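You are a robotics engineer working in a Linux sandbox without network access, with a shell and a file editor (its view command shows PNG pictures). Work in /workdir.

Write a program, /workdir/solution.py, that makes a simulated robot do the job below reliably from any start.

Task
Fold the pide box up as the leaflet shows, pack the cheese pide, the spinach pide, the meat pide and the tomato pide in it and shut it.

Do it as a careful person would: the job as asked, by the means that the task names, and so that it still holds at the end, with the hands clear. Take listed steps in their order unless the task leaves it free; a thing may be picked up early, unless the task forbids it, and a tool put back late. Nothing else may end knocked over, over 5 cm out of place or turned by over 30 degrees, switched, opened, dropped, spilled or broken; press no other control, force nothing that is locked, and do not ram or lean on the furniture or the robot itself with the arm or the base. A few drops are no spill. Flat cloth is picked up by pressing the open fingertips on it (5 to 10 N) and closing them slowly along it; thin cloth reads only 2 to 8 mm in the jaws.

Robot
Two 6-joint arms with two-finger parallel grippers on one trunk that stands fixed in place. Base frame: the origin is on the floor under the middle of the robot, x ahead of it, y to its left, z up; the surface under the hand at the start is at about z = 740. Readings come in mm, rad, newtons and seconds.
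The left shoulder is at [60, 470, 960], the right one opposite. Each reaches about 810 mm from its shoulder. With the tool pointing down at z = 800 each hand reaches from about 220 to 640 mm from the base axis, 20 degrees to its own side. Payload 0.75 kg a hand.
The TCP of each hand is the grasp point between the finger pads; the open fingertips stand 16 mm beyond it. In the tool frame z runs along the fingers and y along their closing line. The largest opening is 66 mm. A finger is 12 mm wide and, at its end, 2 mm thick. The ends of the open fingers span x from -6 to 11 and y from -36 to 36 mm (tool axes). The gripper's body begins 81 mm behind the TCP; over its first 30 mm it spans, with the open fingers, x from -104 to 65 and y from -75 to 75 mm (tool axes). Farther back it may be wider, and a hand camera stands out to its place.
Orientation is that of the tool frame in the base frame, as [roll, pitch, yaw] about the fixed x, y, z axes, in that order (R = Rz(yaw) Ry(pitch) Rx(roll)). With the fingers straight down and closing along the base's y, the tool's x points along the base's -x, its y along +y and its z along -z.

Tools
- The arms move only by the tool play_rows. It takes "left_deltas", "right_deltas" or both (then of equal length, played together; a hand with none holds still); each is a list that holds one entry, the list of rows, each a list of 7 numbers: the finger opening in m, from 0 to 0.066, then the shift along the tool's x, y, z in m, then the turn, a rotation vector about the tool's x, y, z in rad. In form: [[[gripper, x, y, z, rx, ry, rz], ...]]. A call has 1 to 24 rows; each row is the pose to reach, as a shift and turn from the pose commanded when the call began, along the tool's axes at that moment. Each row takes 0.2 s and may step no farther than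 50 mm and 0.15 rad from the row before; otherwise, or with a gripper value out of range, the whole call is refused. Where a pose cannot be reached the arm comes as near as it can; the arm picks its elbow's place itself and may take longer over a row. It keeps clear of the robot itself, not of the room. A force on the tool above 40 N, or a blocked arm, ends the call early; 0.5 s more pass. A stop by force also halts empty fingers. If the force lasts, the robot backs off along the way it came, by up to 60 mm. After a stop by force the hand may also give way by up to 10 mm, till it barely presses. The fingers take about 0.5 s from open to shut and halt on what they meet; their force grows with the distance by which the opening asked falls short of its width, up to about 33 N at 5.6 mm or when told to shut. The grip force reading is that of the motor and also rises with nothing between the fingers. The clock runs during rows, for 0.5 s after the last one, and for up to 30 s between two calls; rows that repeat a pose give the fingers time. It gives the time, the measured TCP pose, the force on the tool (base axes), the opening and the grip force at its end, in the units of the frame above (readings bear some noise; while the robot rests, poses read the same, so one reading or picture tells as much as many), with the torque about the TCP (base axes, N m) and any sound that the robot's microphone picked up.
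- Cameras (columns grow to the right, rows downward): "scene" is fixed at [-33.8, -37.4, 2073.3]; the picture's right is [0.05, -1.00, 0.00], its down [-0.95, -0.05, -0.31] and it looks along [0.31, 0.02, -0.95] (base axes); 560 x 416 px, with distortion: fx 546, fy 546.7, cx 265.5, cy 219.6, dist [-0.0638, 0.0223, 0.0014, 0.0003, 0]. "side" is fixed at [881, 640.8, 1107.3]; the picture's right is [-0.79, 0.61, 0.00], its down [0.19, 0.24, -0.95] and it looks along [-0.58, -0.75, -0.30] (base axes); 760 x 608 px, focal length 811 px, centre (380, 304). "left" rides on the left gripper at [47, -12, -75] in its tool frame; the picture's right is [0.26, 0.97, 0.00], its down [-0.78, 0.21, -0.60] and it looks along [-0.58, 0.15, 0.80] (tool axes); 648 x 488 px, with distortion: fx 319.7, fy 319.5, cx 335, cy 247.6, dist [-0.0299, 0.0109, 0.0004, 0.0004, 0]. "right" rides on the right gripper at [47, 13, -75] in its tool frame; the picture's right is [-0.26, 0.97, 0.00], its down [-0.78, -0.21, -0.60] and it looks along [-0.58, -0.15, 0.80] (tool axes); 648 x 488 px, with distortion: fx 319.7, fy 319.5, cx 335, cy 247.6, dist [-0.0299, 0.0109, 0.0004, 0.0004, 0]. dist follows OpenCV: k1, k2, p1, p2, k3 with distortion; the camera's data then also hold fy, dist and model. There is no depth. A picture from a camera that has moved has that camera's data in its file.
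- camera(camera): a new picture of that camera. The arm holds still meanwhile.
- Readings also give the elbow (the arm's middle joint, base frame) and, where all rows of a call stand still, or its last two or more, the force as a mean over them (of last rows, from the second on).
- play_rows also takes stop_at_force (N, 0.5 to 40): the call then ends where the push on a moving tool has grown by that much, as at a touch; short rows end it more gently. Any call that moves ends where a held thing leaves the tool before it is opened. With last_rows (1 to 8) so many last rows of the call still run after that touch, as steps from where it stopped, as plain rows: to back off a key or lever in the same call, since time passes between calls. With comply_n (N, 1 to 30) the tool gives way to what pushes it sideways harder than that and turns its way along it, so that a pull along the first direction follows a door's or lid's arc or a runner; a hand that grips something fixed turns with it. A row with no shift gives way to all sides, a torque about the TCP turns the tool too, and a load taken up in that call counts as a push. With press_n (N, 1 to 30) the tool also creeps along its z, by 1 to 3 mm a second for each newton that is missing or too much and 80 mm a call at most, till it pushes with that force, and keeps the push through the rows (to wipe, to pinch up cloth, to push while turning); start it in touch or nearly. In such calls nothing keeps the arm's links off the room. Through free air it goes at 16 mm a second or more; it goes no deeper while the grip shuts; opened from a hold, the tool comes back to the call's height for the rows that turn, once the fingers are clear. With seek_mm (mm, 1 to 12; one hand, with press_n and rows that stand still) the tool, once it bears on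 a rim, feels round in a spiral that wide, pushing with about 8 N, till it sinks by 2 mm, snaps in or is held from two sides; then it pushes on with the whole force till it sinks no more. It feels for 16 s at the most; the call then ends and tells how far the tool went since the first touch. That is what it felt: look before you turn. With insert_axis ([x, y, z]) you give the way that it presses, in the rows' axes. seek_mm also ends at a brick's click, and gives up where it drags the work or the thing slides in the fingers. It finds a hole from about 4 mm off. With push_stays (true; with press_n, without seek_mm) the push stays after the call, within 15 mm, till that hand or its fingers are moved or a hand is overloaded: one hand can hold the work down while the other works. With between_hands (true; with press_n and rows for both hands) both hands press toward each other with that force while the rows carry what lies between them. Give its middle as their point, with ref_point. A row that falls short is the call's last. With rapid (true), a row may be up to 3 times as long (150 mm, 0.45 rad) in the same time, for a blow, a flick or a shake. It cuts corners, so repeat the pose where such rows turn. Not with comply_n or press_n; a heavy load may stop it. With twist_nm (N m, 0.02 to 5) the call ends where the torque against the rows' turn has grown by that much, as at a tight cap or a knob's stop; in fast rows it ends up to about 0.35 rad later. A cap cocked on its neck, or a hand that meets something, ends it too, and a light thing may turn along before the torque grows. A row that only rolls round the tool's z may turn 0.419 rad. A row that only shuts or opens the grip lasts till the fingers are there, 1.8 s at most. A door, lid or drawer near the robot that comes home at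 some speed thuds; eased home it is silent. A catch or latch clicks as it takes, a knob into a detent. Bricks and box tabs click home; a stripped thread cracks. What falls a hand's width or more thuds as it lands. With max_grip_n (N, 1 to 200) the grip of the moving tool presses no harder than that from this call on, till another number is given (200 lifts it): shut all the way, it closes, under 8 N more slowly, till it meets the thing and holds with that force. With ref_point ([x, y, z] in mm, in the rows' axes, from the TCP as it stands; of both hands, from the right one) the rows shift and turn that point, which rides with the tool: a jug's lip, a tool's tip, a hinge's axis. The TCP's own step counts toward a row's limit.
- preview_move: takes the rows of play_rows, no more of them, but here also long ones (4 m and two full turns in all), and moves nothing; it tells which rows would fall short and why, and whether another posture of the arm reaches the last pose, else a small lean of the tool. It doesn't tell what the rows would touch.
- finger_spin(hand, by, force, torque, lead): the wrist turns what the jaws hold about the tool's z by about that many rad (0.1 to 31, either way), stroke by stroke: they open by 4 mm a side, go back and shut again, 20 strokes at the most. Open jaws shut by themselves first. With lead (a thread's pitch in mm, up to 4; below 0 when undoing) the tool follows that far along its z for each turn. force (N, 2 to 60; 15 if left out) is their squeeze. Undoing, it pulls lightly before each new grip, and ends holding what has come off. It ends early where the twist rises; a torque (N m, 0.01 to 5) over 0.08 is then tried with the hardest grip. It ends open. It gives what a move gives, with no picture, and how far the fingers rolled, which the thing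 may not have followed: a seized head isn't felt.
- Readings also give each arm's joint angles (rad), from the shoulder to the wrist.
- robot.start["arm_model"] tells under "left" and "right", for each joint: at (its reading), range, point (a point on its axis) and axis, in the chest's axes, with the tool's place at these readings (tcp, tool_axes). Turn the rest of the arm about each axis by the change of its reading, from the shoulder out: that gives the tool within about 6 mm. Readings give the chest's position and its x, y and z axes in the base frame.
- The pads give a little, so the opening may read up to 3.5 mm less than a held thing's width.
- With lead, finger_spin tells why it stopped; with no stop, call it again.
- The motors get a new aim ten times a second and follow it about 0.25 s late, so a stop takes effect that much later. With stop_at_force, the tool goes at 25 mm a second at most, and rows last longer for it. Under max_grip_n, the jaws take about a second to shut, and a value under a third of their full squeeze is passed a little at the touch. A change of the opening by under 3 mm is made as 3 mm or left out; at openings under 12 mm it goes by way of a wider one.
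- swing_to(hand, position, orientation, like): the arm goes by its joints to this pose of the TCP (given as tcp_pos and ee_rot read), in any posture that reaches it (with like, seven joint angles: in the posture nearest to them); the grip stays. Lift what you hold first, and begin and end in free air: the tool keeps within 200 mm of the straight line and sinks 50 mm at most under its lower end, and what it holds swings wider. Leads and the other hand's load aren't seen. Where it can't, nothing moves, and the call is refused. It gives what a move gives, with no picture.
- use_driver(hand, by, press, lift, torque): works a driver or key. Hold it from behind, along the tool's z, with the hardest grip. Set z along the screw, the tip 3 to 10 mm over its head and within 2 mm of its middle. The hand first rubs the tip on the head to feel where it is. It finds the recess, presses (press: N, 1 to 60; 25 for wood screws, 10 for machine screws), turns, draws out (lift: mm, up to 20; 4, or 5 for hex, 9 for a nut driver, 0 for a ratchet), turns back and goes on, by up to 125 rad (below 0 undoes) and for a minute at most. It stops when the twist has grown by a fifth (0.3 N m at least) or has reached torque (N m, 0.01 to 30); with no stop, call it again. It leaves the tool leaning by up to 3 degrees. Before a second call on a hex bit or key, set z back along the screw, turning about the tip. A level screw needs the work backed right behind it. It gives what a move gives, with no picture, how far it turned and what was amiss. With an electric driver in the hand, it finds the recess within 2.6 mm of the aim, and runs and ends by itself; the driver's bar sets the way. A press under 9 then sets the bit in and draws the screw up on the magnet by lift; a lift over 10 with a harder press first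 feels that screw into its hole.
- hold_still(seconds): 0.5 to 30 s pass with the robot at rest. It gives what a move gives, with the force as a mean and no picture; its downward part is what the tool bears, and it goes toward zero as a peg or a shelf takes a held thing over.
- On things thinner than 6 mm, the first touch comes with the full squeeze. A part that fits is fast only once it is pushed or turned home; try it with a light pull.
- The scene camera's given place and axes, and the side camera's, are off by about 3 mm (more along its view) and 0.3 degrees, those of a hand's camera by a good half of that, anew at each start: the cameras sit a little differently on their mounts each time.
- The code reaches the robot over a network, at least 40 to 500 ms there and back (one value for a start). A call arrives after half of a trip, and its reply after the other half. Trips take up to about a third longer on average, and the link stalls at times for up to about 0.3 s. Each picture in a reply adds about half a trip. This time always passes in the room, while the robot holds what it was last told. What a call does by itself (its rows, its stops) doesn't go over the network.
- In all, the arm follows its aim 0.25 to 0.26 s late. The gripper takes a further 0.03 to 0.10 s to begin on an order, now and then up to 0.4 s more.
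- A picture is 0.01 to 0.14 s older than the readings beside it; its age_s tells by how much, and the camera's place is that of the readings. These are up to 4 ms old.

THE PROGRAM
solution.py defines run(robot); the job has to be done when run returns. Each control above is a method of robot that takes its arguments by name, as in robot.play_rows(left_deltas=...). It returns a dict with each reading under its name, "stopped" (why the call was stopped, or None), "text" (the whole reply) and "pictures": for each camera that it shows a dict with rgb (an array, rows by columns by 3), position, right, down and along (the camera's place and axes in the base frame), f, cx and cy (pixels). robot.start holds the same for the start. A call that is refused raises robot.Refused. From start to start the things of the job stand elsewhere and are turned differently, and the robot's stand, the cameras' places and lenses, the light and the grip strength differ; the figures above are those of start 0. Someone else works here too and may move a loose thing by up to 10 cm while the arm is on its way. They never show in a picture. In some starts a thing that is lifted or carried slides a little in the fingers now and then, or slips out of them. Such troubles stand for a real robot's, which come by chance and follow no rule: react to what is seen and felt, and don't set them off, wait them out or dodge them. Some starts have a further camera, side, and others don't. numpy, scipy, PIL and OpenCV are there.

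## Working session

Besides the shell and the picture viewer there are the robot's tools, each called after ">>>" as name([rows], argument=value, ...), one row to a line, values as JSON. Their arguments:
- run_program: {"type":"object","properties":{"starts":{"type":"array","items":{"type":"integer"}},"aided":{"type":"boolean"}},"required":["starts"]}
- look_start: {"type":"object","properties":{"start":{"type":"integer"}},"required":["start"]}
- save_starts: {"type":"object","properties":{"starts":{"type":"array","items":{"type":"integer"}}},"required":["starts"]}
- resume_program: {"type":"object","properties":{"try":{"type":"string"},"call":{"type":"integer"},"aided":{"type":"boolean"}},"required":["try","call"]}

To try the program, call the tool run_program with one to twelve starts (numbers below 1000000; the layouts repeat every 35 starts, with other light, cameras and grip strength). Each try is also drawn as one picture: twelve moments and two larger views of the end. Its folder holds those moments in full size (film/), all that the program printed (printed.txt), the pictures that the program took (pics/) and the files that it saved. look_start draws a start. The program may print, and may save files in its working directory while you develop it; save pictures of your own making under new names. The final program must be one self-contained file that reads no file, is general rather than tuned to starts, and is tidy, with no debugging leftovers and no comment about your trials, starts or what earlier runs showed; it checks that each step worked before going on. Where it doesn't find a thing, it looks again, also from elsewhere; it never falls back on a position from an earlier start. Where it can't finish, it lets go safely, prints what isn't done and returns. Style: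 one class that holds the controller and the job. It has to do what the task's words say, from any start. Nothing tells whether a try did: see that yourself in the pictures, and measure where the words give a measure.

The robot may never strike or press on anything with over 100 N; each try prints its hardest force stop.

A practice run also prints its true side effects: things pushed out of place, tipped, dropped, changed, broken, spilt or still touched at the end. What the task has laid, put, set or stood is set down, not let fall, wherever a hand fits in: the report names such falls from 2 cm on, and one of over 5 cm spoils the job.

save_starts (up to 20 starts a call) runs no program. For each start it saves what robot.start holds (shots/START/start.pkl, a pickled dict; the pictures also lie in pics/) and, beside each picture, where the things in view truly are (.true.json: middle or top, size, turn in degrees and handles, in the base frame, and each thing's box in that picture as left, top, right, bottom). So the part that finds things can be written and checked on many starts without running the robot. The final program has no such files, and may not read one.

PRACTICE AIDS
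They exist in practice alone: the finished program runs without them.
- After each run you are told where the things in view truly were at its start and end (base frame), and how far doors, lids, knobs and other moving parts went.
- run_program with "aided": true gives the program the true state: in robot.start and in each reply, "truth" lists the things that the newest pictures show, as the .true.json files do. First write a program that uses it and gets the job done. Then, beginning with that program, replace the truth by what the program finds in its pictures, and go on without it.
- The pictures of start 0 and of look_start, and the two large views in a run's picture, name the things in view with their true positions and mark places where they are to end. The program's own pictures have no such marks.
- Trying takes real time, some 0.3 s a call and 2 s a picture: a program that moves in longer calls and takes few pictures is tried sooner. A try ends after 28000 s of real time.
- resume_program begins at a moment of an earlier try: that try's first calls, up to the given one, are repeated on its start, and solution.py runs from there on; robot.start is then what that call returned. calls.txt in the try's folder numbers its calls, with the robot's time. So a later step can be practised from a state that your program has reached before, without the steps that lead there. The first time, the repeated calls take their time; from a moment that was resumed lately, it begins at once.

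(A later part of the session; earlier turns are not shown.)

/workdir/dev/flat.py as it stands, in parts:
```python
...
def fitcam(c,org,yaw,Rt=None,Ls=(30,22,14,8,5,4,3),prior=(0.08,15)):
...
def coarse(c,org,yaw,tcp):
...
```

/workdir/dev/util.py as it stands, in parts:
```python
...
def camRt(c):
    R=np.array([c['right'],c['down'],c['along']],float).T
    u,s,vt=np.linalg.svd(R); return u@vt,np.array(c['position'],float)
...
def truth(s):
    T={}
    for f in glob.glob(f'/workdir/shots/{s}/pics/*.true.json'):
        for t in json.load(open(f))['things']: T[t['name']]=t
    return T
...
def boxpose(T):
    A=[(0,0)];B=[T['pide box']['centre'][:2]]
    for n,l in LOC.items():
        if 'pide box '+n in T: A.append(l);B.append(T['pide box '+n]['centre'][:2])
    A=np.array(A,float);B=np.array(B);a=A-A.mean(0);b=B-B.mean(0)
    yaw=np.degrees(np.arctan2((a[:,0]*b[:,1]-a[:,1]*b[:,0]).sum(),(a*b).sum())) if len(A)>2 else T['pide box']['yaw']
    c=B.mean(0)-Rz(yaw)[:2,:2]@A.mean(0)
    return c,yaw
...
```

View /tmp/v.png

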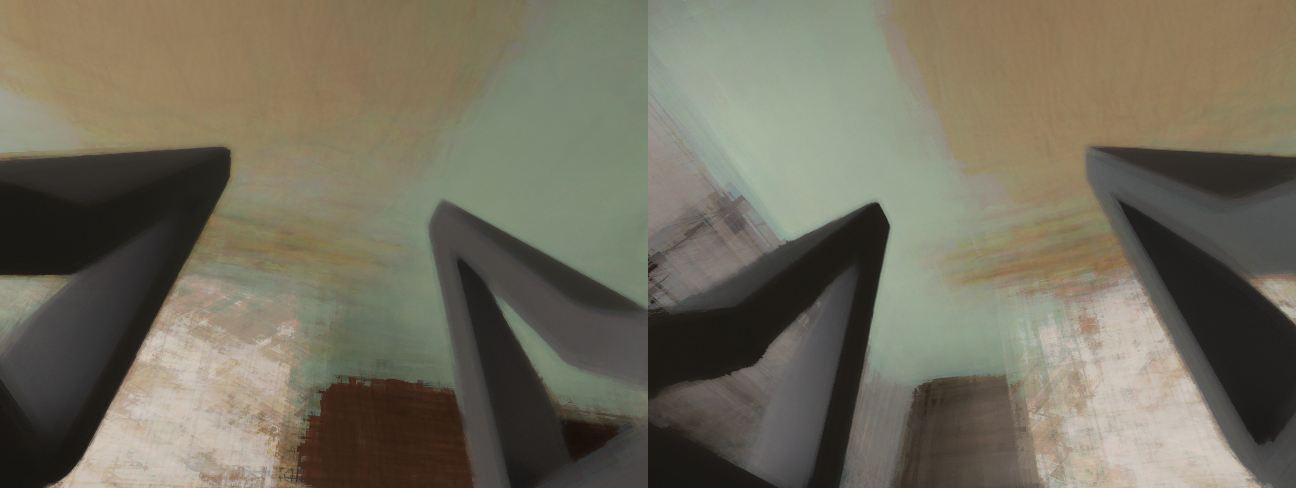

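```bash
cd /workdir/dev; cat > core.py <<'E'
import numpy as np, time, pickle, cv2
from scipy.spatial.transform import Rotation as Rot
np.set_printoptions(precision=1,suppress=True,linewidth=200)
HANDS=('left','right')
def vec(*a): return np.array(a,float)
def rx(a): c,s=np.cos(a),np.sin(a); return np.array([[1,0,0],[0,c,-s],[0,s,c]])
def ry(a): c,s=np.cos(a),np.sin(a); return np.array([[c,0,s],[0,1,0],[-s,0,c]])
def rz(a): c,s=np.cos(a),np.sin(a); return np.array([[c,-s,0],[s,c,0],[0,0,1]])
def Rx(d): return rx(np.radians(d))
def Ry(d): return ry(np.radians(d))
def Rz(d): return rz(np.radians(d))
def rotvec(R): return Rot.from_matrix(R).as_rotvec()
def turn(v): return cv2.Rodrigues(np.asarray(v,float))[0]
def wrap(a): return (a+np.pi)%(2*np.pi)-np.pi
DOWN=np.diag([-1.,1,-1])
SHOULDER={'left':vec(60,470,960),'right':vec(60,-470,960)}
SIGN={'left':vec(-1,1,1,-1,1,-1),'right':vec(1,1,1,1,1,1)}
UPPER=vec(59.55,0,300); L1=np.hypot(300,59.55); A1=np.arctan2(59.55,300); L2=300.; L3=199.7
BAND=vec(3,18.5,8,2.5,4.5,2)/1000
SAG=vec(0,6,0,0,2,0)/1000
def frames(h,q):
    R1=rz(q[0]); R2=R1@ry(q[1]); e=SHOULDER[h]+R2@UPPER; R3=R2@ry(q[2]); w=e+R3[:,2]*L2
    R4=R3@rz(q[3]); R6=R4@ry(q[4])@rz(q[5])
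    return w+R6[:,2]*L3,R6,np.array([[0,0,1],R1[:,1],R1[:,1],R3[:,2],R4[:,1],R6[:,2]]),np.array([SHOULDER[h],SHOULDER[h],e,w,w,w])
def fk(h,q): return frames(h,q)[:2]
def ik(h,p,R):
    w=p-R[:,2]*L3-SHOULDER[h]; q1=np.arctan2(w[1],w[0]); r=np.hypot(w[0],w[1])
    c=(r*r+w[2]**2-L1*L1-L2*L2)/(2*L1*L2)
    if abs(c)>1: return None
    b=np.arccos(c); q2=np.arctan2(r,w[2])-np.arctan2(L2*np.sin(b),L1+L2*np.cos(b))-A1; q3=b+A1
    M=(rz(q1)@ry(q2+q3)).T@R
    return vec(q1,q2,q3,np.arctan2(M[1,2],M[0,2]),np.arccos(np.clip(M[2,2],-1,1)),np.arctan2(M[2,1],-M[2,0]))
class Arms:
    def __init__(s,robot):
        s.robot=robot; s.r=robot.start; s.log=[]; s.pics=[]; s.n=0; s.out=open('out.txt','w',buffering=1)
        s.cmd={h:s.read_pose(h) for h in HANDS}
        s.aim={h:s.joints(h) for h in HANDS}; s.side={h:np.zeros(6) for h in HANDS}; s.bias={h:SAG.copy() for h in HANDS}
        s.gap={h:66. for h in HANDS}; s.off={h:np.zeros(6) for h in HANDS}
        s.truth={t['name']:t for t in (s.r.get('truth') or [])}
    def say(s,*a): print(f'[{s.n} {s.r["time_s"]:.0f}s]',*a,file=s.out)
    def read_pose(s,h): return np.array(s.r[h+'_tcp_pos']),Rot.from_euler('xyz',s.r[h+'_ee_rot']).as_matrix()
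    def joints(s,h): return np.array(s.r[h+'_joint angles'])[[0,1,3,4,5,6]]*SIGN[h]
    def force(s,h): return np.array(s.r[h+'_wrist_force'])
    def error(s,h,q): return s.off[h]
    def true_fk(s,h,q): return fk(h,q+s.error(h,q))
    def true_ik(s,h,p,R):
        q=ik(h,p,R)
        if q is None: raise ValueError(f'{h} cannot reach {p}')
        return q-s.error(h,q-s.error(h,q))
    def pose(s,h): return s.true_fk(h,s.joints(h))
    def goal(s,h): return s.true_fk(h,s.aim[h])
    def play(s,paths,learn=True,hold=0,**kw):
        """paths: hand -> [(joints, gap)], played together."""
        n=max(len(p) for p in paths.values()); seq={}; moved={}
        for h,p in paths.items():
            p=list(p)+[p[-1]]*(n-len(p)+hold); seq[h]=[]; q0=s.aim[h]
            for q,g in p:
                s.side[h]=np.clip(s.side[h]+(q-s.aim[h])/0.0015,-1,1); s.aim[h]=q
                c=q-s.bias[h]+BAND*s.side[h]; c[2]=max(c[2],0.3)
                seq[h].append((*fk(h,c),g))
            s.gap[h]=p[-1][1]; moved[h]=np.abs(s.aim[h]-q0)>0.004
        rows={h:[] for h in seq}; last={h:s.cmd[h] for h in seq}
        for i in range(n+hold):
            d={h:(seq[h][i][0]-last[h][0],rotvec(last[h][1].T@seq[h][i][1])) for h in seq}
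            m=int(max(1,max(np.ceil(max(np.linalg.norm(a)/49,np.linalg.norm(b)/0.147)) for a,b in d.values())))
            for h in seq:
                rows[h]+=[(last[h][0]+d[h][0]*(k+1)/m,last[h][1]@turn(d[h][1]*(k+1)/m),seq[h][i][2]) for k in range(m)]; last[h]=seq[h][i][:2]
        n=len(next(iter(rows.values()))); per=int(np.ceil(n/np.ceil(n/24)))
        for i in range(0,n,per):
            a={}
            for h,p in rows.items():
                p0,R0=s.cmd[h]
                a[h+'_deltas']=[[[float(np.clip(g,0,66))/1000,*(R0.T@(q-p0)/1000),*rotvec(R0.T@R)] for q,R,g in p[i:i+per]]]
                s.cmd[h]=p[i:i+per][-1][:2]
            s.r=s.robot.play_rows(**a,**kw); s.n+=1
            extra=[l for l in s.r['text'].split('\n') if not l.split(':')[0] in s.r and 'allow a turn' not in l and 'stops so far' not in l]
            if extra or s.r['stopped']: s.say('   !!',s.r['stopped'],extra)
            if s.r['stopped'] or 'out of reach' in s.r['text']:
                for h in rows: s.cmd[h]=s.read_pose(h); s.aim[h]=s.joints(h); s.side[h]=np.zeros(6); s.bias[h]=SAG.copy()
                return False
        for h in rows:
            e=s.joints(h)-s.aim[h]
            s.log.append((h,s.aim[h].copy(),s.joints(h),s.side[h].copy(),s.bias[h].copy(),s.force(h),learn))
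            if learn: s.bias[h]=s.bias[h]+0.6*e*moved[h]
        return True
    def line(s,h,pts,v=35,w=7):
        """pts: [(position, orientation, gap)], None keeps; straight tool paths, v mm and w degrees a row."""
        p0,R0=s.goal(h); g0=s.gap[h]; out=[]
        for p,R,g in pts:
            p=p0 if p is None else np.array(p,float); R=R0 if R is None else R; g=g0 if g is None else g
            d=rotvec(R0.T@R); n=int(max(1,np.ceil(np.linalg.norm(p-p0)/v),np.ceil(np.degrees(np.linalg.norm(d))/w)))
            out+=[(s.true_ik(h,p0+(p-p0)*(i+1)/n,R0@turn(d*(i+1)/n)),g0+(g-g0)*(i+1)/n) for i in range(n)]
            p0,R0,g0=p,R,g
        return out
    def jline(s,h,p,R,g=None,v=40):
        q0=s.aim[h]; q=s.true_ik(h,np.array(p,float),R); p0,R0=s.goal(h)
        n=int(max(1,np.ceil(np.linalg.norm(p-p0)/v),np.ceil(np.abs(q-q0).max()/0.125)))
        return [(q0+(q-q0)*(i+1)/n,s.gap[h] if g is None else g) for i in range(n)]
    def go(s,h,p,R=None,g=None,v=35,w=7,**kw): return s.play({h:s.line(h,[(p,R,g)],v,w)},**kw)
    def show(s,h,tag=''):
        p,R=s.pose(h); c,C=s.goal(h)
        s.say(tag,h,'goal',c,'d',p-c,'rot',np.degrees(rotvec(R@C.T)),'F',s.force(h),'gap',s.r[h+'_finger_gap'],'gf',s.r[h+'_grasp_force'])
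    def look(s,c):
        r=s.robot.camera(camera=c); s.n+=1
        s.seen={t['name']:t for t in (r.get('truth') or [])}; s.truth.update(s.seen)
        p=r['pictures'][c]; p['name']=c; p['q']={h:s.joints(h) for h in HANDS}; p['tool']={h:s.read_pose(h) for h in HANDS}; p['side']={h:s.side[h].copy() for h in HANDS}
        p['gap']={h:s.r[h+'_finger_gap'] for h in HANDS}; p['truth']=s.seen; p['n']=s.n
        s.pics.append(p); return p
    def angles(s,c='scene',tag=''):
        s.look(c); b=s.seen.get('pide box')
        s.say(tag,'box',(b['centre'],b['yaw'],b['tilt']) if b else None,{n[9:]:t['now'] for n,t in s.seen.items() if 'now' in t and abs(t['now'])>0.6})
    def dump(s): pickle.dump((s.log,s.pics),open('log.pkl','wb'))
E
cat > ../solution.py <<'E'
import sys; sys.path.insert(0,'/workdir/dev')
from core import *
from util import boxpose, truth
def run(robot):
    a=Arms(robot); rng=np.random.default_rng(int(abs(robot.start['left_tcp_pos'][0]*10)))
    o,yaw=boxpose(a.truth)
    for h,sg,other in (('left',1,'right'),('right',-1,'left')):
        a.play({other:a.jline(other,[330,-sg*380,1000],DOWN)})
        for k in range(14):
            while True:
                look=vec(*o,743)+Rz(yaw)@vec(rng.uniform(-20,80),rng.uniform(-130,60) if sg<0 else rng.uniform(-60,250),0)
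                R=Rx(-sg*rng.uniform(-10,40))@Ry(rng.uniform(-25,25))@Rz(-sg*rng.uniform(-60,160))@DOWN
                d=R@vec(-0.25,0.05*sg,0.97); p=look-d*rng.uniform(200,340)-R@vec(47,-12*sg,-75)
                q=ik(h,p,R)
                if q is not None and q[2]>0.6 and q[4]>0.35 and abs(q[3])<1.5 and abs(q[5])<2.7 and p[2]>850 and 250<p[0]<480: break
            a.play({h:a.line(h,[(a.goal(h)[0]*[1,1,0]+[0,0,max(900,a.goal(h)[0][2])],None,None)])[-1:]} if False else {h:a.jline(h,p,R)}); a.show(h)
            a.look(h)
            if k%2:
                a.go(h,p+rng.normal(0,8,3),v=8); a.show(h,'small'); a.look(h)
    a.dump()
E
```

```text
(no output)
```

>>> run_program(starts=[25,16,17], aided=true)

```text
start 25: the program ran to its end; ended at 161 s after 92 calls; force stops 0; side effects: none; picture: runs/006_start25/film.png
truly, at the start (base frame, mm): pide box middle [354.0, -22.0, 741.0], turned 13.0 degrees; cheese pide middle [562.0, -204.0, 763.0], turned 90.0 degrees; pide box inside top [353.0, -21.0, 743.0], turned 13.0 degrees; spinach pide middle [569.0, -50.0, 762.0], turned 85.0 degrees; meat pide middle [576.0, 103.0, 762.0], turned 89.0 degrees; tomato pide middle [584.0, 257.0, 763.0], turned 84.0 degrees; pide box wall top middle [385.0, -157.0, 741.0], turned to -0.0 degrees (shut 90.0, open 0.0); pide box inner wall middle [392.0, -183.0, 741.0], turned to -0.0 degrees (shut 90.0, open 0.0); pide box front wall middle [379.0, -130.0, 741.0], turned to -0.0 degrees (shut 90.0, open 0.0); pide box left front ear middle [248.0, -163.0, 741.0], turned to -0.0 degrees (shut 90.0, open 0.0); pide box right front ear middle [511.0, -101.0, 741.0], turned to -0.0 degrees (shut 90.0, open 0.0); pide box left side middle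 [222.0, -53.0, 741.0], turned to 0.0 degrees (shut 90.0, open 0.0); pide box back wall middle [328.0, 86.0, 741.0], turned to -0.0 degrees (shut 90.0, open 0.0); pide box right side middle [486.0, 9.0, 741.0], turned to 0.0 degrees (shut 90.0, open 0.0); pide box lid middle [304.0, 188.0, 741.0], turned to 0.0 degrees (shut 90.0, open 0.0); pide box right back ear middle [460.0, 116.0, 741.0], turned to 0.0 degrees (shut 90.0, open 0.0)
truly, at the end (base frame, mm): pide box middle [354.0, -22.0, 741.0], turned 13.0 degrees; cheese pide middle [562.0, -204.0, 763.0], turned 90.0 degrees; pide box inside top [353.0, -21.0, 743.0], turned 13.0 degrees; spinach pide middle [569.0, -50.0, 762.0], turned 85.0 degrees; meat pide middle [576.0, 103.0, 762.0], turned 89.0 degrees; tomato pide middle [584.0, 257.0, 763.0], turned 84.0 degrees; pide box left side middle [222.0, -53.0, 741.0], turned to 0.0 degrees (shut 90.0, open 0.0); pide box front wall middle [379.0, -130.0, 741.0], turned to -0.0 degrees (shut 90.0, open 0.0); pide box back wall middle [328.0, 86.0, 741.0], turned to -0.0 degrees (shut 90.0, open 0.0); pide box left front ear middle [248.0, -163.0, 741.0], turned to -0.0 degrees (shut 90.0, open 0.0); pide box wall top middle [385.0, -157.0, 741.0], turned to -0.0 degrees (shut 90.0, open 0.0); pide box left back ear middle [197.0, 54.0, 741.0], turned to 0.0 degrees (shut 90.0, open 0.0); pide box inner wall middle [392.0, -183.0, 741.0], turned to -0.0 degrees (shut 90.0, open 0.0); pide box right side middle [486.0, 9.0, 741.0], turned to 0.0 degrees (shut 90.0, open 0.0); pide box right front ear middle [511.0, -101.0, 741.0], turned to -0.0 degrees (shut 90.0, open 0.0); pide box right back ear middle [460.0, 116.0, 741.0], turned to 0.0 degrees (shut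 90.0, open 0.0)
truly, parts that move: pide box wall top turns from 90 (shut) to 0 (open) degrees: -0 at the start, -0 to -0 on the way, -0 at the end; pide box inner wall turns from 90 (shut) to 0 (open) degrees: -0 at the start, -0 to -0 on the way, -0 at the end; pide box front wall turns from 90 (shut) to 0 (open) degrees: -0 at the start, -0 to -0 on the way, -0 at the end; pide box left front ear turns from 90 (shut) to 0 (open) degrees: -0 at the start, -0 to -0 on the way, -0 at the end; pide box right front ear turns from 90 (shut) to 0 (open) degrees: -0 at the start, -0 to -0 on the way, -0 at the end; pide box left side turns from 90 (shut) to 0 (open) degrees: 0 at the start, 0 to 0 on the way, 0 at the end; pide box back wall turns from 90 (shut) to 0 (open) degrees: -0 at the start, -0 to -0 on the way, -0 at the end; pide box right side turns from 90 (shut) to 0 (open) degrees: 0 at the start, 0 to 0 on the way, 0 at the end

start 16: the program ran to its end; ended at 128 s after 89 calls; force stops 0; side effects: none; picture: runs/006_start16/film.png
truly, at the start (base frame, mm): pide box middle [366.0, 52.0, 741.0], turned 32.0 degrees; cheese pide middle [633.0, -234.0, 763.0], turned 94.0 degrees; pide box inside top [365.0, 54.0, 743.0], turned 32.0 degrees; spinach pide middle [632.0, -80.0, 762.0], turned 89.0 degrees; meat pide middle [630.0, 74.0, 762.0], turned 93.0 degrees; tomato pide middle [629.0, 228.0, 763.0], turned 88.0 degrees; pide box right back ear middle [422.0, 218.0, 741.0], turned to 0.0 degrees (shut 90.0, open 0.0); pide box back wall middle [307.0, 146.0, 741.0], turned to -0.0 degrees (shut 90.0, open 0.0); pide box left front ear middle [311.0, -115.0, 741.0], turned to 0.0 degrees (shut 90.0, open 0.0);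 pide box right lid wing middle [355.0, 305.0, 741.0], turned to 0.0 degrees (shut 90.0, open 0.0); pide box lid middle [251.0, 235.0, 741.0], turned to 0.0 degrees (shut 90.0, open 0.0); pide box right side middle [481.0, 125.0, 741.0], turned to 0.0 degrees (shut 90.0, open 0.0); pide box wall top middle [440.0, -65.0, 741.0], turned to -0.0 degrees (shut 90.0, open 0.0); pide box front wall middle [425.0, -41.0, 741.0], turned to -0.0 degrees (shut 90.0, open 0.0); pide box inner wall middle [454.0, -87.0, 741.0], turned to -0.0 degrees (shut 90.0, open 0.0); pide box left side middle [251.0, -20.0, 741.0], turned to 0.0 degrees (shut 90.0, open 0.0)
truly, at the end (base frame, mm): pide box middle [366.0, 52.0, 741.0], turned 32.0 degrees; cheese pide middle [633.0, -234.0, 763.0], turned 94.0 degrees; pide box inside top [365.0, 54.0, 743.0], turned 32.0 degrees; spinach pide middle [632.0, -80.0, 762.0], turned 89.0 degrees; meat pide middle [630.0, 74.0, 762.0], turned 93.0 degrees; tomato pide middle [629.0, 228.0, 763.0], turned 88.0 degrees; pide box front wall middle [425.0, -41.0, 741.0], turned to -0.0 degrees (shut 90.0, open 0.0); pide box wall top middle [440.0, -65.0, 741.0], turned to -0.0 degrees (shut 90.0, open 0.0); pide box inner wall middle [454.0, -87.0, 741.0], turned to -0.0 degrees (shut 90.0, open 0.0); pide box left front ear middle [311.0, -115.0, 741.0], turned to 0.0 degrees (shut 90.0, open 0.0); pide box left side middle [251.0, -20.0, 741.0], turned to 0.0 degrees (shut 90.0, open 0.0); pide box right front ear middle [541.0, 29.0, 741.0], turned to -0.0 degrees (shut 90.0, open 0.0); pide box right lid wing middle [355.0, 305.0, 741.0], turned to 0.0 degrees (shut 90.0, open 0.0); pide box right side middle [481.0, 125.0, 741.0], turned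 to 0.0 degrees (shut 90.0, open 0.0); pide box lid flap middle [197.0, 321.0, 741.0], turned to 0.0 degrees (shut 90.0, open 0.0); pide box back wall middle [307.0, 146.0, 741.0], turned to -0.0 degrees (shut 90.0, open 0.0)
truly, parts that move: pide box right back ear turns from 90 (shut) to 0 (open) degrees: 0 at the start, 0 to 0 on the way, 0 at the end; pide box back wall turns from 90 (shut) to 0 (open) degrees: -0 at the start, -0 to -0 on the way, -0 at the end; pide box left front ear turns from 90 (shut) to 0 (open) degrees: 0 at the start, 0 to 0 on the way, 0 at the end; pide box right lid wing turns from 90 (shut) to 0 (open) degrees: 0 at the start, 0 to 0 on the way, 0 at the end; pide box lid turns from 90 (shut) to 0 (open) degrees: 0 at the start, 0 to 0 on the way, 0 at the end; pide box right side turns from 90 (shut) to 0 (open) degrees: 0 at the start, 0 to 0 on the way, 0 at the end; pide box wall top turns from 90 (shut) to 0 (open) degrees: -0 at the start, -0 to -0 on the way, -0 at the end; pide box front wall turns from 90 (shut) to 0 (open) degrees: -0 at the start, -0 to -0 on the way, -0 at the end

start 17: the program ran to its end; ended at 146 s after 90 calls; force stops 0; side effects: none; picture: runs/006_start17/film.png
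truly, at the start (base frame, mm): pide box middle [343.0, -158.0, 741.0], turned -12.0 degrees; cheese pide middle [576.0, 172.0, 763.0], turned -88.0 degrees; pide box inside top [343.0, -156.0, 743.0], turned -12.0 degrees; spinach pide middle [574.0, 18.0, 762.0], turned -93.0 degrees; meat pide middle [573.0, -136.0, 762.0], turned -89.0 degrees; tomato pide middle [572.0, -290.0, 763.0], turned -94.0 degrees; mosaic lamp shade middle [420.0, 650.0, 799.0], turned -90.0 degrees; brass shade ring middle [350.0, 770.0, 747.0], turned -90.0 degrees; pide box front wall middle [320.0, -266.0, 741.0], turned to -0.0 degrees (shut 90.0, open 0.0); pide box wall top middle [314.0, -293.0, 741.0], turned to -0.0 degrees (shut 90.0, open 0.0); pide box right side middle [475.0, -186.0, 741.0], turned to 0.0 degrees (shut 90.0, open 0.0); pide box inner wall middle [308.0, -319.0, 741.0], turned to -0.0 degrees (shut 90.0, open 0.0); pide box right front ear middle [452.0, -296.0, 741.0], turned to -0.0 degrees (shut 90.0, open 0.0); pide box back wall middle [366.0, -50.0, 741.0], turned to -0.0 degrees (shut 90.0, open 0.0); pide box left side middle [210.0, -130.0, 741.0], turned to 0.0 degrees (shut 90.0, open 0.0); pide box left front ear middle [187.0, -240.0, 741.0], turned to -0.0 degrees (shut 90.0, open 0.0)
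truly, at the end (base frame, mm): pide box middle [343.0, -158.0, 741.0], turned -12.0 degrees; cheese pide middle [576.0, 172.0, 763.0], turned -88.0 degrees; pide box inside top [343.0, -156.0, 743.0], turned -12.0 degrees; spinach pide middle [574.0, 18.0, 762.0], turned -93.0 degrees; meat pide middle [573.0, -136.0, 762.0], turned -89.0 degrees; tomato pide middle [572.0, -290.0, 763.0], turned -94.0 degrees; pide box right back ear middle [498.0, -79.0, 741.0], turned to 0.0 degrees (shut 90.0, open 0.0); pide box right side middle [475.0, -186.0, 741.0], turned to 0.0 degrees (shut 90.0, open 0.0); pide box back wall middle [366.0, -50.0, 741.0], turned to -0.0 degrees (shut 90.0, open 0.0); pide board middle [574.0, -59.0, 746.0], turned -91.0 degrees; pide box right lid wing middle [511.0, 30.0, 741.0], turned to 0.0 degrees (shut 90.0, open 0.0); pide box right front ear middle [452.0, -296.0, 741.0], turned to -0.0 degrees (shut 90.0, open 0.0); pide box lid middle [388.0, 54.0, 741.0], turned to 0.0 degrees (shut 90.0, open 0.0); pide box front wall middle [320.0, -266.0, 741.0], turned to -0.0 degrees (shut 90.0, open 0.0); pide box wall top middle [314.0, -293.0, 741.0], turned to -0.0 degrees (shut 90.0, open 0.0); leaflet middle [727.0, -40.0, 873.0], turned -88.0 degrees
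truly, parts that move: pide box front wall turns from 90 (shut) to 0 (open) degrees: -0 at the start, -0 to -0 on the way, -0 at the end; pide box wall top turns from 90 (shut) to 0 (open) degrees: -0 at the start, -0 to -0 on the way, -0 at the end; pide box right side turns from 90 (shut) to 0 (open) degrees: 0 at the start, 0 to 0 on the way, 0 at the end; pide box inner wall turns from 90 (shut) to 0 (open) degrees: -0 at the start, -0 to -0 on the way, -0 at the end; pide box right front ear turns from 90 (shut) to 0 (open) degrees: -0 at the start, -0 to -0 on the way, -0 at the end; pide box back wall turns from 90 (shut) to 0 (open) degrees: -0 at the start, -0 to -0 on the way, -0 at the end; pide box left side turns from 90 (shut) to 0 (open) degrees: 0 at the start, 0 to 0 on the way, 0 at the end; pide box left front ear turns from 90 (shut) to 0 (open) degrees: -0 at the start, -0 to -0 on the way, -0 at the end
```

```bash
cd /workdir/dev; cat > /tmp/g.py <<'E'
import sys; sys.path.insert(0,'/workdir/dev')
import flat, util
from core import *
D={}
for s in (25,16,17):
    log,pics=pickle.load(open(f'/workdir/runs/006_start{s}/log.pkl','rb')); o,y=util.boxpose(util.truth(s))
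    for h in HANDS:
        E=np.array([fk(h,l[2])[0]-fk(h,l[1])[0] for l in log if l[0]==h]); print(s,h,'servo err rms',np.sqrt((E[2:]**2).mean(0)),'max',np.abs(E[2:]).max(0))
        D[s,h]=[]
        for c in pics:
            if c['name']!=h: continue
            (R,t),q=flat.fitcam(c,o,y,flat.coarse(c,o,y,c['tool'][h][0]),Ls=(14,8,5,4,3),prior=(0.15,30))
            if q['n']<80 or q['n']<0.75*q['m'] or q['sd'][3:].max()>4: continue
            R0,t0=util.camRt(c); p,T=c['tool'][h]
            D[s,h].append(dict(q=c['q'][h],side=c['side'][h],R=R,t=t,Rc=T.T@R0,tc=T.T@(t0-p),sd=q['sd']))
        print(len(D[s,h]),np.mean([d['tc'] for d in D[s,h]],0),np.std([d['tc'] for d in D[s,h]],0))
pickle.dump(D,open('/tmp/D.pkl','wb'))
E
python3 /tmp/g.py 2>/dev/null; cat > /tmp/h.py <<'E'
import sys; sys.path.insert(0,'/workdir/dev')
from core import *
from scipy.optimize import least_squares
D=pickle.load(open('/tmp/D.pkl','rb'))
def grav(h,q):
    p,R,ax,pt=frames(h,q); com=[(pt[1]+pt[2])/2,(pt[2]+pt[3])/2,pt[3]+R[:,2]*80]; m=[.8,.9,.9]; first=[1,2,5]
    return np.array([sum(mm*np.dot(ax[j],np.cross(c-pt[j],[0,0,-9.81e-3])) for c,mm,f in zip(com,m,first) if j<=f) for j in range(6)])
for k,L in D.items():
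    h=k[1]; print(k,len(L))
    for name,idx in (('off',range(6)),('off+cam',[*range(6),*range(18,24)]),('off+grav',range(12)),('off+side',[*range(6),*range(12,18)]),('all',range(24))):
        idx=list(idx)
        def res(x,raw=False):
            z=np.zeros(24); z[idx]=x; out=[]
            for d in L:
                p,T=fk(h,d['q']+z[:6]+z[6:12]*grav(h,d['q'])+z[12:18]*d['side'])
                tip=d['Rc'].T@(vec(0,0,16)-d['tc']); Rp=T@turn(z[18:21])@d['Rc']; tp=p+T@(d['tc']+z[21:24]*1000)
                out.append(np.r_[np.degrees(rotvec(d['R']@Rp.T))*3,d['t']+d['R']@tip-tp-Rp@tip])
            return np.array(out) if raw else np.r_[np.ravel(out),z[6:18]*30,z[18:21]*200,z[21:]*600]
        r=least_squares(res,np.zeros(len(idx)),x_scale=0.01); e=res(r.x,True)
        print(f'  {name:9s} rot',(np.sqrt((e[:,:3]**2).mean(0))/3).round(2).tolist(),'tip',np.sqrt((e[:,3:]**2).mean(0)),(r.x*1000).round(0).astype(int).tolist())
E
python3 /tmp/h.py
```

```text
25 left servo err rms [1.  0.9 2.5] max [1.7 1.9 4.7]
14 [ 47.3 -12.6 -75.4] [0.4 0.9 0.3]
25 right servo err rms [1.  0.7 2. ] max [2.8 1.5 5.6]
16 [ 46.8  12.6 -76.1] [0.6 0.6 0.3]
16 left servo err rms [0.7 1.2 1.9] max [1.4 2.3 4.5]
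10 [ 47.  -12.1 -75.3] [0.6 0.3 0.3]
16 right servo err rms [0.8 1.3 2.2] max [2.3 3.1 5.1]
12 [ 47.2  12.3 -76.4] [0.4 0.4 0.2]
17 left servo err rms [1.6 1.7 3.6] max [3.6 4.9 8. ]
15 [ 47.6 -12.6 -75.6] [0.6 0.5 0.5]
17 right servo err rms [1.2 0.9 3.1] max [2.5 2.5 6.9]
20 [ 47.1  12.  -76.7] [0.4 0.9 0.4]
(25, 'left') 14
  off       rot [0.44, 0.63, 0.3] tip [3.  2.8 1.9] [-49, -7, 16, 73, -76, 108]
  off+cam   rot [0.22, 0.57, 0.28] tip [2.4 2.1 1.6] [-49, -5, 13, 74, -73, 105, -8, 0, 2, 0, -3, 0]
  off+grav  rot [0.5, 0.47, 0.27] tip [3.1 2.7 0.6] [-50, -23, 51, 74, -75, 106, 0, 2, -9, 21, -10, 0]
  off+side  rot [0.49, 0.63, 0.3] tip [2.8 2.8 1.8] [-49, -6, 16, 73, -76, 108, -1, 2, 1, -1, 1, 1]
  all       rot [0.33, 0.39, 0.26] tip [2.2 1.7 0.8] [-50, -38, -34, 75, -67, 103, 0, 3, 12, 27, 0, 0, 0, -4, 0, -2, 0, 1, -6, 0, 2, 0, -4, 3]
(25, 'right') 16
  off       rot [0.46, 0.37, 0.32] tip [1.3 3.3 1.6] [-17, 13, -17, 10, 45, -27]
  off+cam   rot [0.42, 0.39, 0.32] tip [1.5 2.2 1.3] [-17, 19, -27, 8, 50, -24, -2, -4, 0, 3, 1, 0]
  off+grav  rot [0.51, 0.35, 0.32] tip [1.3 3.3 1.4] [-17, 23, -4, 10, 46, -27, 0, -1, -4, -4, 0, 0]
  off+side  rot [0.49, 0.41, 0.34] tip [1.3 3.1 1.6] [-17, 13, -17, 10, 45, -26, 1, 0, 1, 1, 3, 2]
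  all       rot [0.51, 0.39, 0.31] tip [1.2 2.  1.1] [-16, 28, 2, 8, 49, -25, 0, -1, -8, -7, 20, 0, -1, 0, -1, 0, 1, 0, -1, -3, 0, 3, 1, -1]
(16, 'left') 10
  off       rot [0.37, 0.44, 0.17] tip [1.5 3.8 4.2] [-4, -19, 23, -31, -38, 44]
  off+cam   rot [0.37, 0.42, 0.19] tip [1.2 2.4 4.1] [-1, -9, 17, -30, -44, 46, 2, 1, 1, 2, -4, -2]
  off+grav  rot [0.49, 0.34, 0.19] tip [1.4 3.2 4.2] [-4, -28, -6, -33, -38, 44, 0, 1, 8, 33, 5, 0]
  off+side  rot [0.56, 0.61, 0.25] tip [1.6 3.1 3.5] [-5, -19, 22, -31, -36, 45, 3, 6, 5, -2, 6, 3]
  all       rot [0.52, 0.48, 0.2] tip [1.2 2.1 3.5] [0, -6, 1, -35, -36, 48, 0, -1, 3, 32, 5, 0, -2, 5, 3, -2, 4, 2, -2, 1, 1, 2, -4, -1]
(16, 'right') 12
  off       rot [0.43, 0.29, 0.32] tip [1.9 1.8 1.1] [-9, 6, -5, 20, 10, 11]
  off+cam   rot [0.39, 0.25, 0.32] tip [1.3 1.6 1.2] [-9, 5, -7, 20, 12, 11, 0, -4, 1, 1, -1, 1]
  off+grav  rot [0.49, 0.29, 0.3] tip [1.6 1.5 1.2] [-9, 7, 27, 18, 9, 12, 0, 0, -8, -16, -6, 0]
  off+side  rot [0.46, 0.28, 0.31] tip [1.8 1.6 1.1] [-9, 6, -4, 19, 9, 13, 0, 0, 1, 4, 0, 1]
  all       rot [0.45, 0.23, 0.3] tip [1.2 1.4 1.2] [-9, 3, 23, 19, 12, 12, 0, 0, -8, -8, -1, 0, 0, 0, 1, 1, 1, 1, 0, -4, 0, 1, -1, 1]
(17, 'left') 15
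  off       rot [0.51, 0.3, 0.33] tip [3.3 2.3 1.3] [-21, 16, -20, 70, 22, -22]
  off+cam   rot [0.35, 0.32, 0.28] tip [2.4 1.8 1. ] [-19, 17, -28, 71, 29, -22, -5, -2, 1, -1, -3, 2]
  off+grav  rot [0.58, 0.5, 0.31] tip [2.8 1.8 1.2] [-21, 21, 19, 71, 22, -23, 0, 0, -11, -29, 11, 0]
  off+side  rot [0.6, 0.35, 0.24] tip [3.  2.  1.3] [-21, 17, -23, 69, 24, -22, -1, 0, 3, 2, 0, 2]
  all       rot [0.41, 0.4, 0.18] tip [2.  1.4 1.2] [-19, 16, 1, 70, 30, -22, 0, 0, -9, -18, 22, 0, 0, 1, 1, -1, 0, 3, -6, -1, 1, -1, -3, 2]
(17, 'right') 20
  off       rot [0.31, 0.65, 0.47] tip [3.9 4.1 2.9] [50, -17, 51, -52, -113, 72]
  off+cam   rot [0.28, 0.56, 0.4] tip [1.9 3.5 2.6] [45, -17, 46, -54, -106, 70, 2, 0, -2, -3, 4, 1]
  off+grav  rot [0.53, 0.68, 0.32] tip [3.1 3.9 2.3] [51, -35, 18, -49, -111, 73, 0, 2, 9, 53, 4, 0]
  off+side  rot [0.39, 0.68, 0.49] tip [3.5 3.9 2.7] [50, -18, 51, -52, -111, 71, 3, 3, 1, -4, 1, 2]
  all       rot [0.53, 0.47, 0.27] tip [1.6 2.9 2. ] [45, -42, 32, -51, -104, 70, 0, 3, 4, 41, -20, 0, 0, 0, -1, -1, 2, 1, 0, 4, -2, -3, 4, 3]
```

```bash
cd /workdir/dev; cat > exp.py <<'E'
from core import *
from util import boxpose
OFF={25:{'left':[-49,-7,16,73,-76,108],'right':[-17,13,-17,10,45,-27]}}
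TIP=np.array([[-6,0,16],[6,0,16],[11,0,15],[-6,2,16],[6,2,16],[11,2,15.]])
class Exp(Arms):
    def __init__(s,robot,start=25):
        super().__init__(robot); s.off={h:np.array(OFF[start][h])/1000 for h in HANDS}; s.dz={h:0. for h in HANDS}
        s.setbox()
    def setbox(s):
        o,y=boxpose(s.truth) if not any(abs(t.get('now',0))>1 for t in s.truth.values()) else (s.truth['pide box']['centre'][:2],s.truth['pide box']['yaw'])
        s.o=vec(*o,740); s.B=Rz(y)
    def tool(s,h,tip,R,f=0,g=0,low=True):
        """TCP pose in the base frame for the pad tip of finger f (box frame); with low, tip z is that of its lowest corner."""
        loc=vec(2.5,f*g/2,16); p=np.array(tip,float)-R@loc
        if low:
            c=np.vstack([(TIP*[1,k,1]+[0,k*g/2,0]) for k in ((f,) if f else (-1,1))]); p[2]=tip[2]-(c@R.T)[:,2].min()
        return s.o+s.B@p+[0,0,s.dz[h]],s.B@R,g
    def tip(s,h,f=0):
        p,R=s.pose(h); return s.B.T@(p+R@vec(2.5,f*s.r[h+'_finger_gap']/2,16)-s.o)-[0,0,s.dz[h]]
    def to(s,h,pts,v=35,w=7,**kw): return s.play({h:s.line(h,pts,v,w)},**kw)
    def fly(s,h,pt): s.play({h:s.jline(h,*pt)})
    def st(s,h,f=0,tag=''):
        s.say(tag,h,'tip',s.tip(h,f),'err',s.B.T@(s.pose(h)[0]-s.goal(h)[0]),'F',s.B.T@s.force(h),'gap',s.r[h+'_finger_gap'],s.r[h+'_grasp_force'])
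    def press(s,h,tip,R,f=0,g=0,force=6):
        tip=np.array(tip,float)
        s.to(h,[s.tool(h,tip+[0,0,10],R,f,g)],v=20); F0=s.force(h)[2]; d=-4.
        while True:
            d=d+4 if d<2 else d+2
            s.to(h,[s.tool(h,tip-[0,0,d],R,f,g)],v=5,learn=False); s.st(h,f,'press')
            if s.force(h)[2]-F0>force or d>14: break
        s.dz[h]+=s.pose(h)[0][2]-s.tool(h,tip,R,f,g)[0][2]; s.say('dz',s.dz[h])
E
cat > ../solution.py <<'E'
import sys; sys.path.insert(0,'/workdir/dev')
from exp import *
def run(robot):
    a=Exp(robot)
    try:
        L,Rr='left','right'
        RL=Rx(-35)@Rz(-90)@DOWN
        a.fly(L,a.tool(L,[0,70,120],RL)); a.press(L,[0,70,3],RL)
        R=Rx(25)@Ry(5)@Rz(90)@DOWN   # finger -1 is the far one
        g=66
        R=Rx(25)@Ry(8)@Rz(90)@DOWN
        a.fly(Rr,a.tool(Rr,[168,-60,120],R,-1,g)); a.press(Rr,[168,-60,0],R,-1,g,force=3)
        a.to(Rr,[a.tool(Rr,[168,-60,-0.5],R,-1,g)],learn=False); a.st(Rr,-1); a.look(Rr)
        for x in (164,160,158,156,154):
            a.to(Rr,[a.tool(Rr,[x,-60,-0.5],R,-1,g)],learn=False); a.st(Rr,-1,'in')
        a.look(Rr)
        for z in (3,6,10,16,22):
            a.to(Rr,[a.tool(Rr,[111.5+np.sqrt(48**2-z*z)-5,-60,z],R,-1,g)],learn=False); a.st(Rr,-1,'up'); a.angles(Rr)
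        a.to(Rr,[a.tool(Rr,[170,-60,22],R,-1,g)],v=10); a.angles(Rr); a.angles('side')
    finally: a.dump()
E
```

```text
(no output)
```

>>> run_program(starts=[25], aided=true)

```text
start 25: the program ran to its end; ended at 32 s after 29 calls; force stops 0; side effects: pide box is still touched; picture: runs/007_start25/film.png
truly, at the start (base frame, mm): pide box middle [354.0, -22.0, 741.0], turned 13.0 degrees; cheese pide middle [562.0, -204.0, 763.0], turned 90.0 degrees; pide box inside top [353.0, -21.0, 743.0], turned 13.0 degrees; spinach pide middle [569.0, -50.0, 762.0], turned 85.0 degrees; meat pide middle [576.0, 103.0, 762.0], turned 89.0 degrees; tomato pide middle [584.0, 257.0, 763.0], turned 84.0 degrees; pide box wall top middle [385.0, -157.0, 741.0], turned to -0.0 degrees (shut 90.0, open 0.0); pide box inner wall middle [392.0, -183.0, 741.0], turned to -0.0 degrees (shut 90.0, open 0.0); pide box front wall middle [379.0, -130.0, 741.0], turned to -0.0 degrees (shut 90.0, open 0.0); pide box left front ear middle [248.0, -163.0, 741.0], turned to -0.0 degrees (shut 90.0, open 0.0); pide box right front ear middle [511.0, -101.0, 741.0], turned to -0.0 degrees (shut 90.0, open 0.0); pide box left side middle [222.0, -53.0, 741.0], turned to 0.0 degrees (shut 90.0, open 0.0); pide box back wall middle [328.0, 86.0, 741.0], turned to -0.0 degrees (shut 90.0, open 0.0); pide box right side middle [486.0, 9.0, 741.0], turned to 0.0 degrees (shut 90.0, open 0.0); pide box lid middle [304.0, 188.0, 741.0], turned to 0.0 degrees (shut 90.0, open 0.0); pide box right back ear middle [460.0, 116.0, 741.0], turned to 0.0 degrees (shut 90.0, open 0.0)
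truly, at the end (base frame, mm): pide box middle [355.0, -26.0, 741.0], turned 13.0 degrees; cheese pide middle [562.0, -204.0, 763.0], turned 90.0 degrees; pide box inside top [355.0, -24.0, 743.0], turned 13.0 degrees; spinach pide middle [572.0, -50.0, 762.0], turned 85.0 degrees; meat pide middle [577.0, 103.0, 762.0], turned 89.0 degrees; tomato pide middle [584.0, 257.0, 763.0], turned 84.0 degrees; pide box back wall middle [331.0, 82.0, 741.0], turned to 0.0 degrees (shut 90.0, open 0.0); pide box right front ear middle [512.0, -106.0, 742.0], turned to 0.0 degrees (shut 90.0, open 0.0); pide box right side middle [487.0, 4.0, 741.0], turned to 0.0 degrees (shut 90.0, open 0.0); pide board middle [573.0, 26.0, 746.0], turned 87.0 degrees; pide box right back ear middle [463.0, 111.0, 741.0], turned to 0.0 degrees (shut 90.0, open 0.0); pide box lid middle [308.0, 185.0, 741.0], turned to -0.0 degrees (shut 90.0, open 0.0); pide box left back ear middle [199.0, 52.0, 742.0], turned to 0.0 degrees (shut 90.0, open 0.0); pide box front wall middle [379.0, -134.0, 742.0], turned to -0.0 degrees (shut 90.0, open 0.0); pide box left side middle [223.0, -56.0, 741.0], turned to 0.0 degrees (shut 90.0, open 0.0); pide box wall top middle [385.0, -161.0, 742.0], turned to -0.0 degrees (shut 90.0, open 0.0)
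truly, parts that move: pide box wall top turns from 90 (shut) to 0 (open) degrees: -0 at the start, -0 to -0 on the way, -0 at the end; pide box inner wall turns from 90 (shut) to 0 (open) degrees: -0 at the start, -0 to -0 on the way, -0 at the end; pide box front wall turns from 90 (shut) to 0 (open) degrees: -0 at the start, -0 to -0 on the way, -0 at the end; pide box left front ear turns from 90 (shut) to 0 (open) degrees: -0 at the start, -0 to -0 on the way, -0 at the end; pide box right front ear turns from 90 (shut) to 0 (open) degrees: -0 at the start, -0 to -0 on the way, 0 at the end; pide box left side turns from 90 (shut) to 0 (open) degrees: 0 at the start, 0 to 0 on the way, 0 at the end; pide box back wall turns from 90 (shut) to 0 (open) degrees: -0 at the start, -0 to -0 on the way, 0 at the end; pide box right side turns from 90 (shut) to 0 (open) degrees: 0 at the start, 0 to 0 on the way, 0 at the end
```

```bash
cd /workdir/dev; cat > last.sh <<'E'
#!/bin/bash
ls -d /workdir/runs/*start${1}* | sort | tail -1
E
chmod +x last.sh; cat > mont.py <<'E'
import sys,glob,cv2,numpy as np
d=sys.argv[1]; sel=sys.argv[2]; cols=int(sys.argv[3]) if len(sys.argv)>3 else 4; w=int(sys.argv[4]) if len(sys.argv)>4 else 420
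f=[x for x in sorted(glob.glob(d+'/pics/*.png'),key=lambda x:int(x.split('/')[-1].split('_')[0])) if '/000_' not in x]
f=eval('f['+sel+']') if ':' in sel else [f[int(i)] for i in sel.split(',')]
ims=[]
for x in f:
    im=cv2.resize(cv2.imread(x),(w,w*3//4),interpolation=cv2.INTER_AREA)
    if x.endswith('t.png'): im=im[::-1,::-1].copy()
    cv2.putText(im,x.split('/')[-1][:-4],(4,16),0,.5,(0,255,255),1); ims.append(im)
while len(ims)%cols: ims.append(ims[0]*0)
cv2.imwrite('/tmp/v.png',np.vstack([np.hstack(ims[i:i+cols]) for i in range(0,len(ims),cols)]))
E
D=$(./last.sh); cat $D/out.txt; python3 mont.py $D 0,1,3,6,7,8 3 520
```

```text
[3 7s] press left tip [ 2.26 68.58  8.29] err [ 2.14 -1.35  1.2 ] F [-0.37  3.68  2.5 ] gap 0.0 18.3
[4 8s] press left tip [ 3.11 67.23  8.53] err [ 2.95 -2.62  5.4 ] F [-3.19  6.09  8.2 ] gap 0.0 18.6
[5 9s] press left tip [ 3.06 67.14  7.85] err [ 2.89 -2.7   6.71] F [-4.55  8.57 10.6 ] gap 0.0 17.9
[5 9s] dz 0.7119854802541568
[8 16s] press right tip [169.99 -60.65   8.46] err [ 2.27 -0.55  5.22] F [-8.   -3.87  7.3 ] gap 65.1 0.0
[8 16s] dz 5.2222903299407335
[9 17s]  right tip [166.9  -60.62   2.05] err [-1.09 -0.62 -0.38] F [ 9.34  5.2  -0.3 ] gap 66.0 0.2
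[11 19s] in right tip [162.47 -60.61  -1.74] err [-1.45 -0.36 -3.98] F [10.93  4.51 -1.1 ] gap 66.0 0.1
[12 20s] in right tip [158.15 -61.05  -3.21] err [-1.77 -0.85 -5.48] F [10.71  4.05 -2.7 ] gap 66.0 0.0
[13 20s] in right tip [156.82 -60.74  -0.94] err [-1.24 -0.63 -3.44] F [11.36  4.62 -0.9 ] gap 66.0 0.0
[14 22s] in right tip [155.48 -61.4   -1.6 ] err [-0.53 -1.27 -4.02] F [10.65  3.76 -0.8 ] gap 66.0 0.0
[15 22s] in right tip [152.89 -61.29  -0.87] err [-1.12 -1.09 -3.29] F [11.02  4.9  -2.4 ] gap 66.0 0.1
[17 24s] up right tip [153.01 -60.48   2.76] err [-1.46 -0.37 -3.25] F [ 6.68  3.05 -2.4 ] gap 66.0 0.2
[18 24s]  box ([355.0, -26.0, 741.0], 13.0, 0) {}
[19 25s] up right tip [149.67 -61.43   2.7 ] err [-4.22 -1.26 -5.84] F [ 2.22  0.71 -2.4 ] gap 66.0 0.1
[20 25s]  box ([355.0, -26.0, 741.0], 13.0, 0) {}
[21 27s] up right tip [148.96 -61.63   6.55] err [-4.26 -1.49 -6.  ] F [ 9.04  4.34 -1.7 ] gap 66.0 0.1
[22 27s]  box ([355.0, -26.0, 741.0], 13.0, 0) {}
[23 28s] up right tip [147.56 -62.1   12.73] err [-3.96 -2.   -5.83] F [10.47  4.31 -2.4 ] gap 66.0 0.0
[24 28s]  box ([355.0, -26.0, 741.0], 13.0, 0) {}
[25 29s] up right tip [146.49 -62.31  18.  ] err [-2.53 -2.19 -6.69] F [ 8.86  3.15 -1.7 ] gap 66.0 0.1
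[26 29s]  box ([355.0, -26.0, 741.0], 13.0, 0) {}
[28 31s]  box ([355.0, -26.0, 741.0], 13.0, 0) {}
[29 31s]  box ([355.0, -26.0, 741.0], 13.0, 0) {}
```

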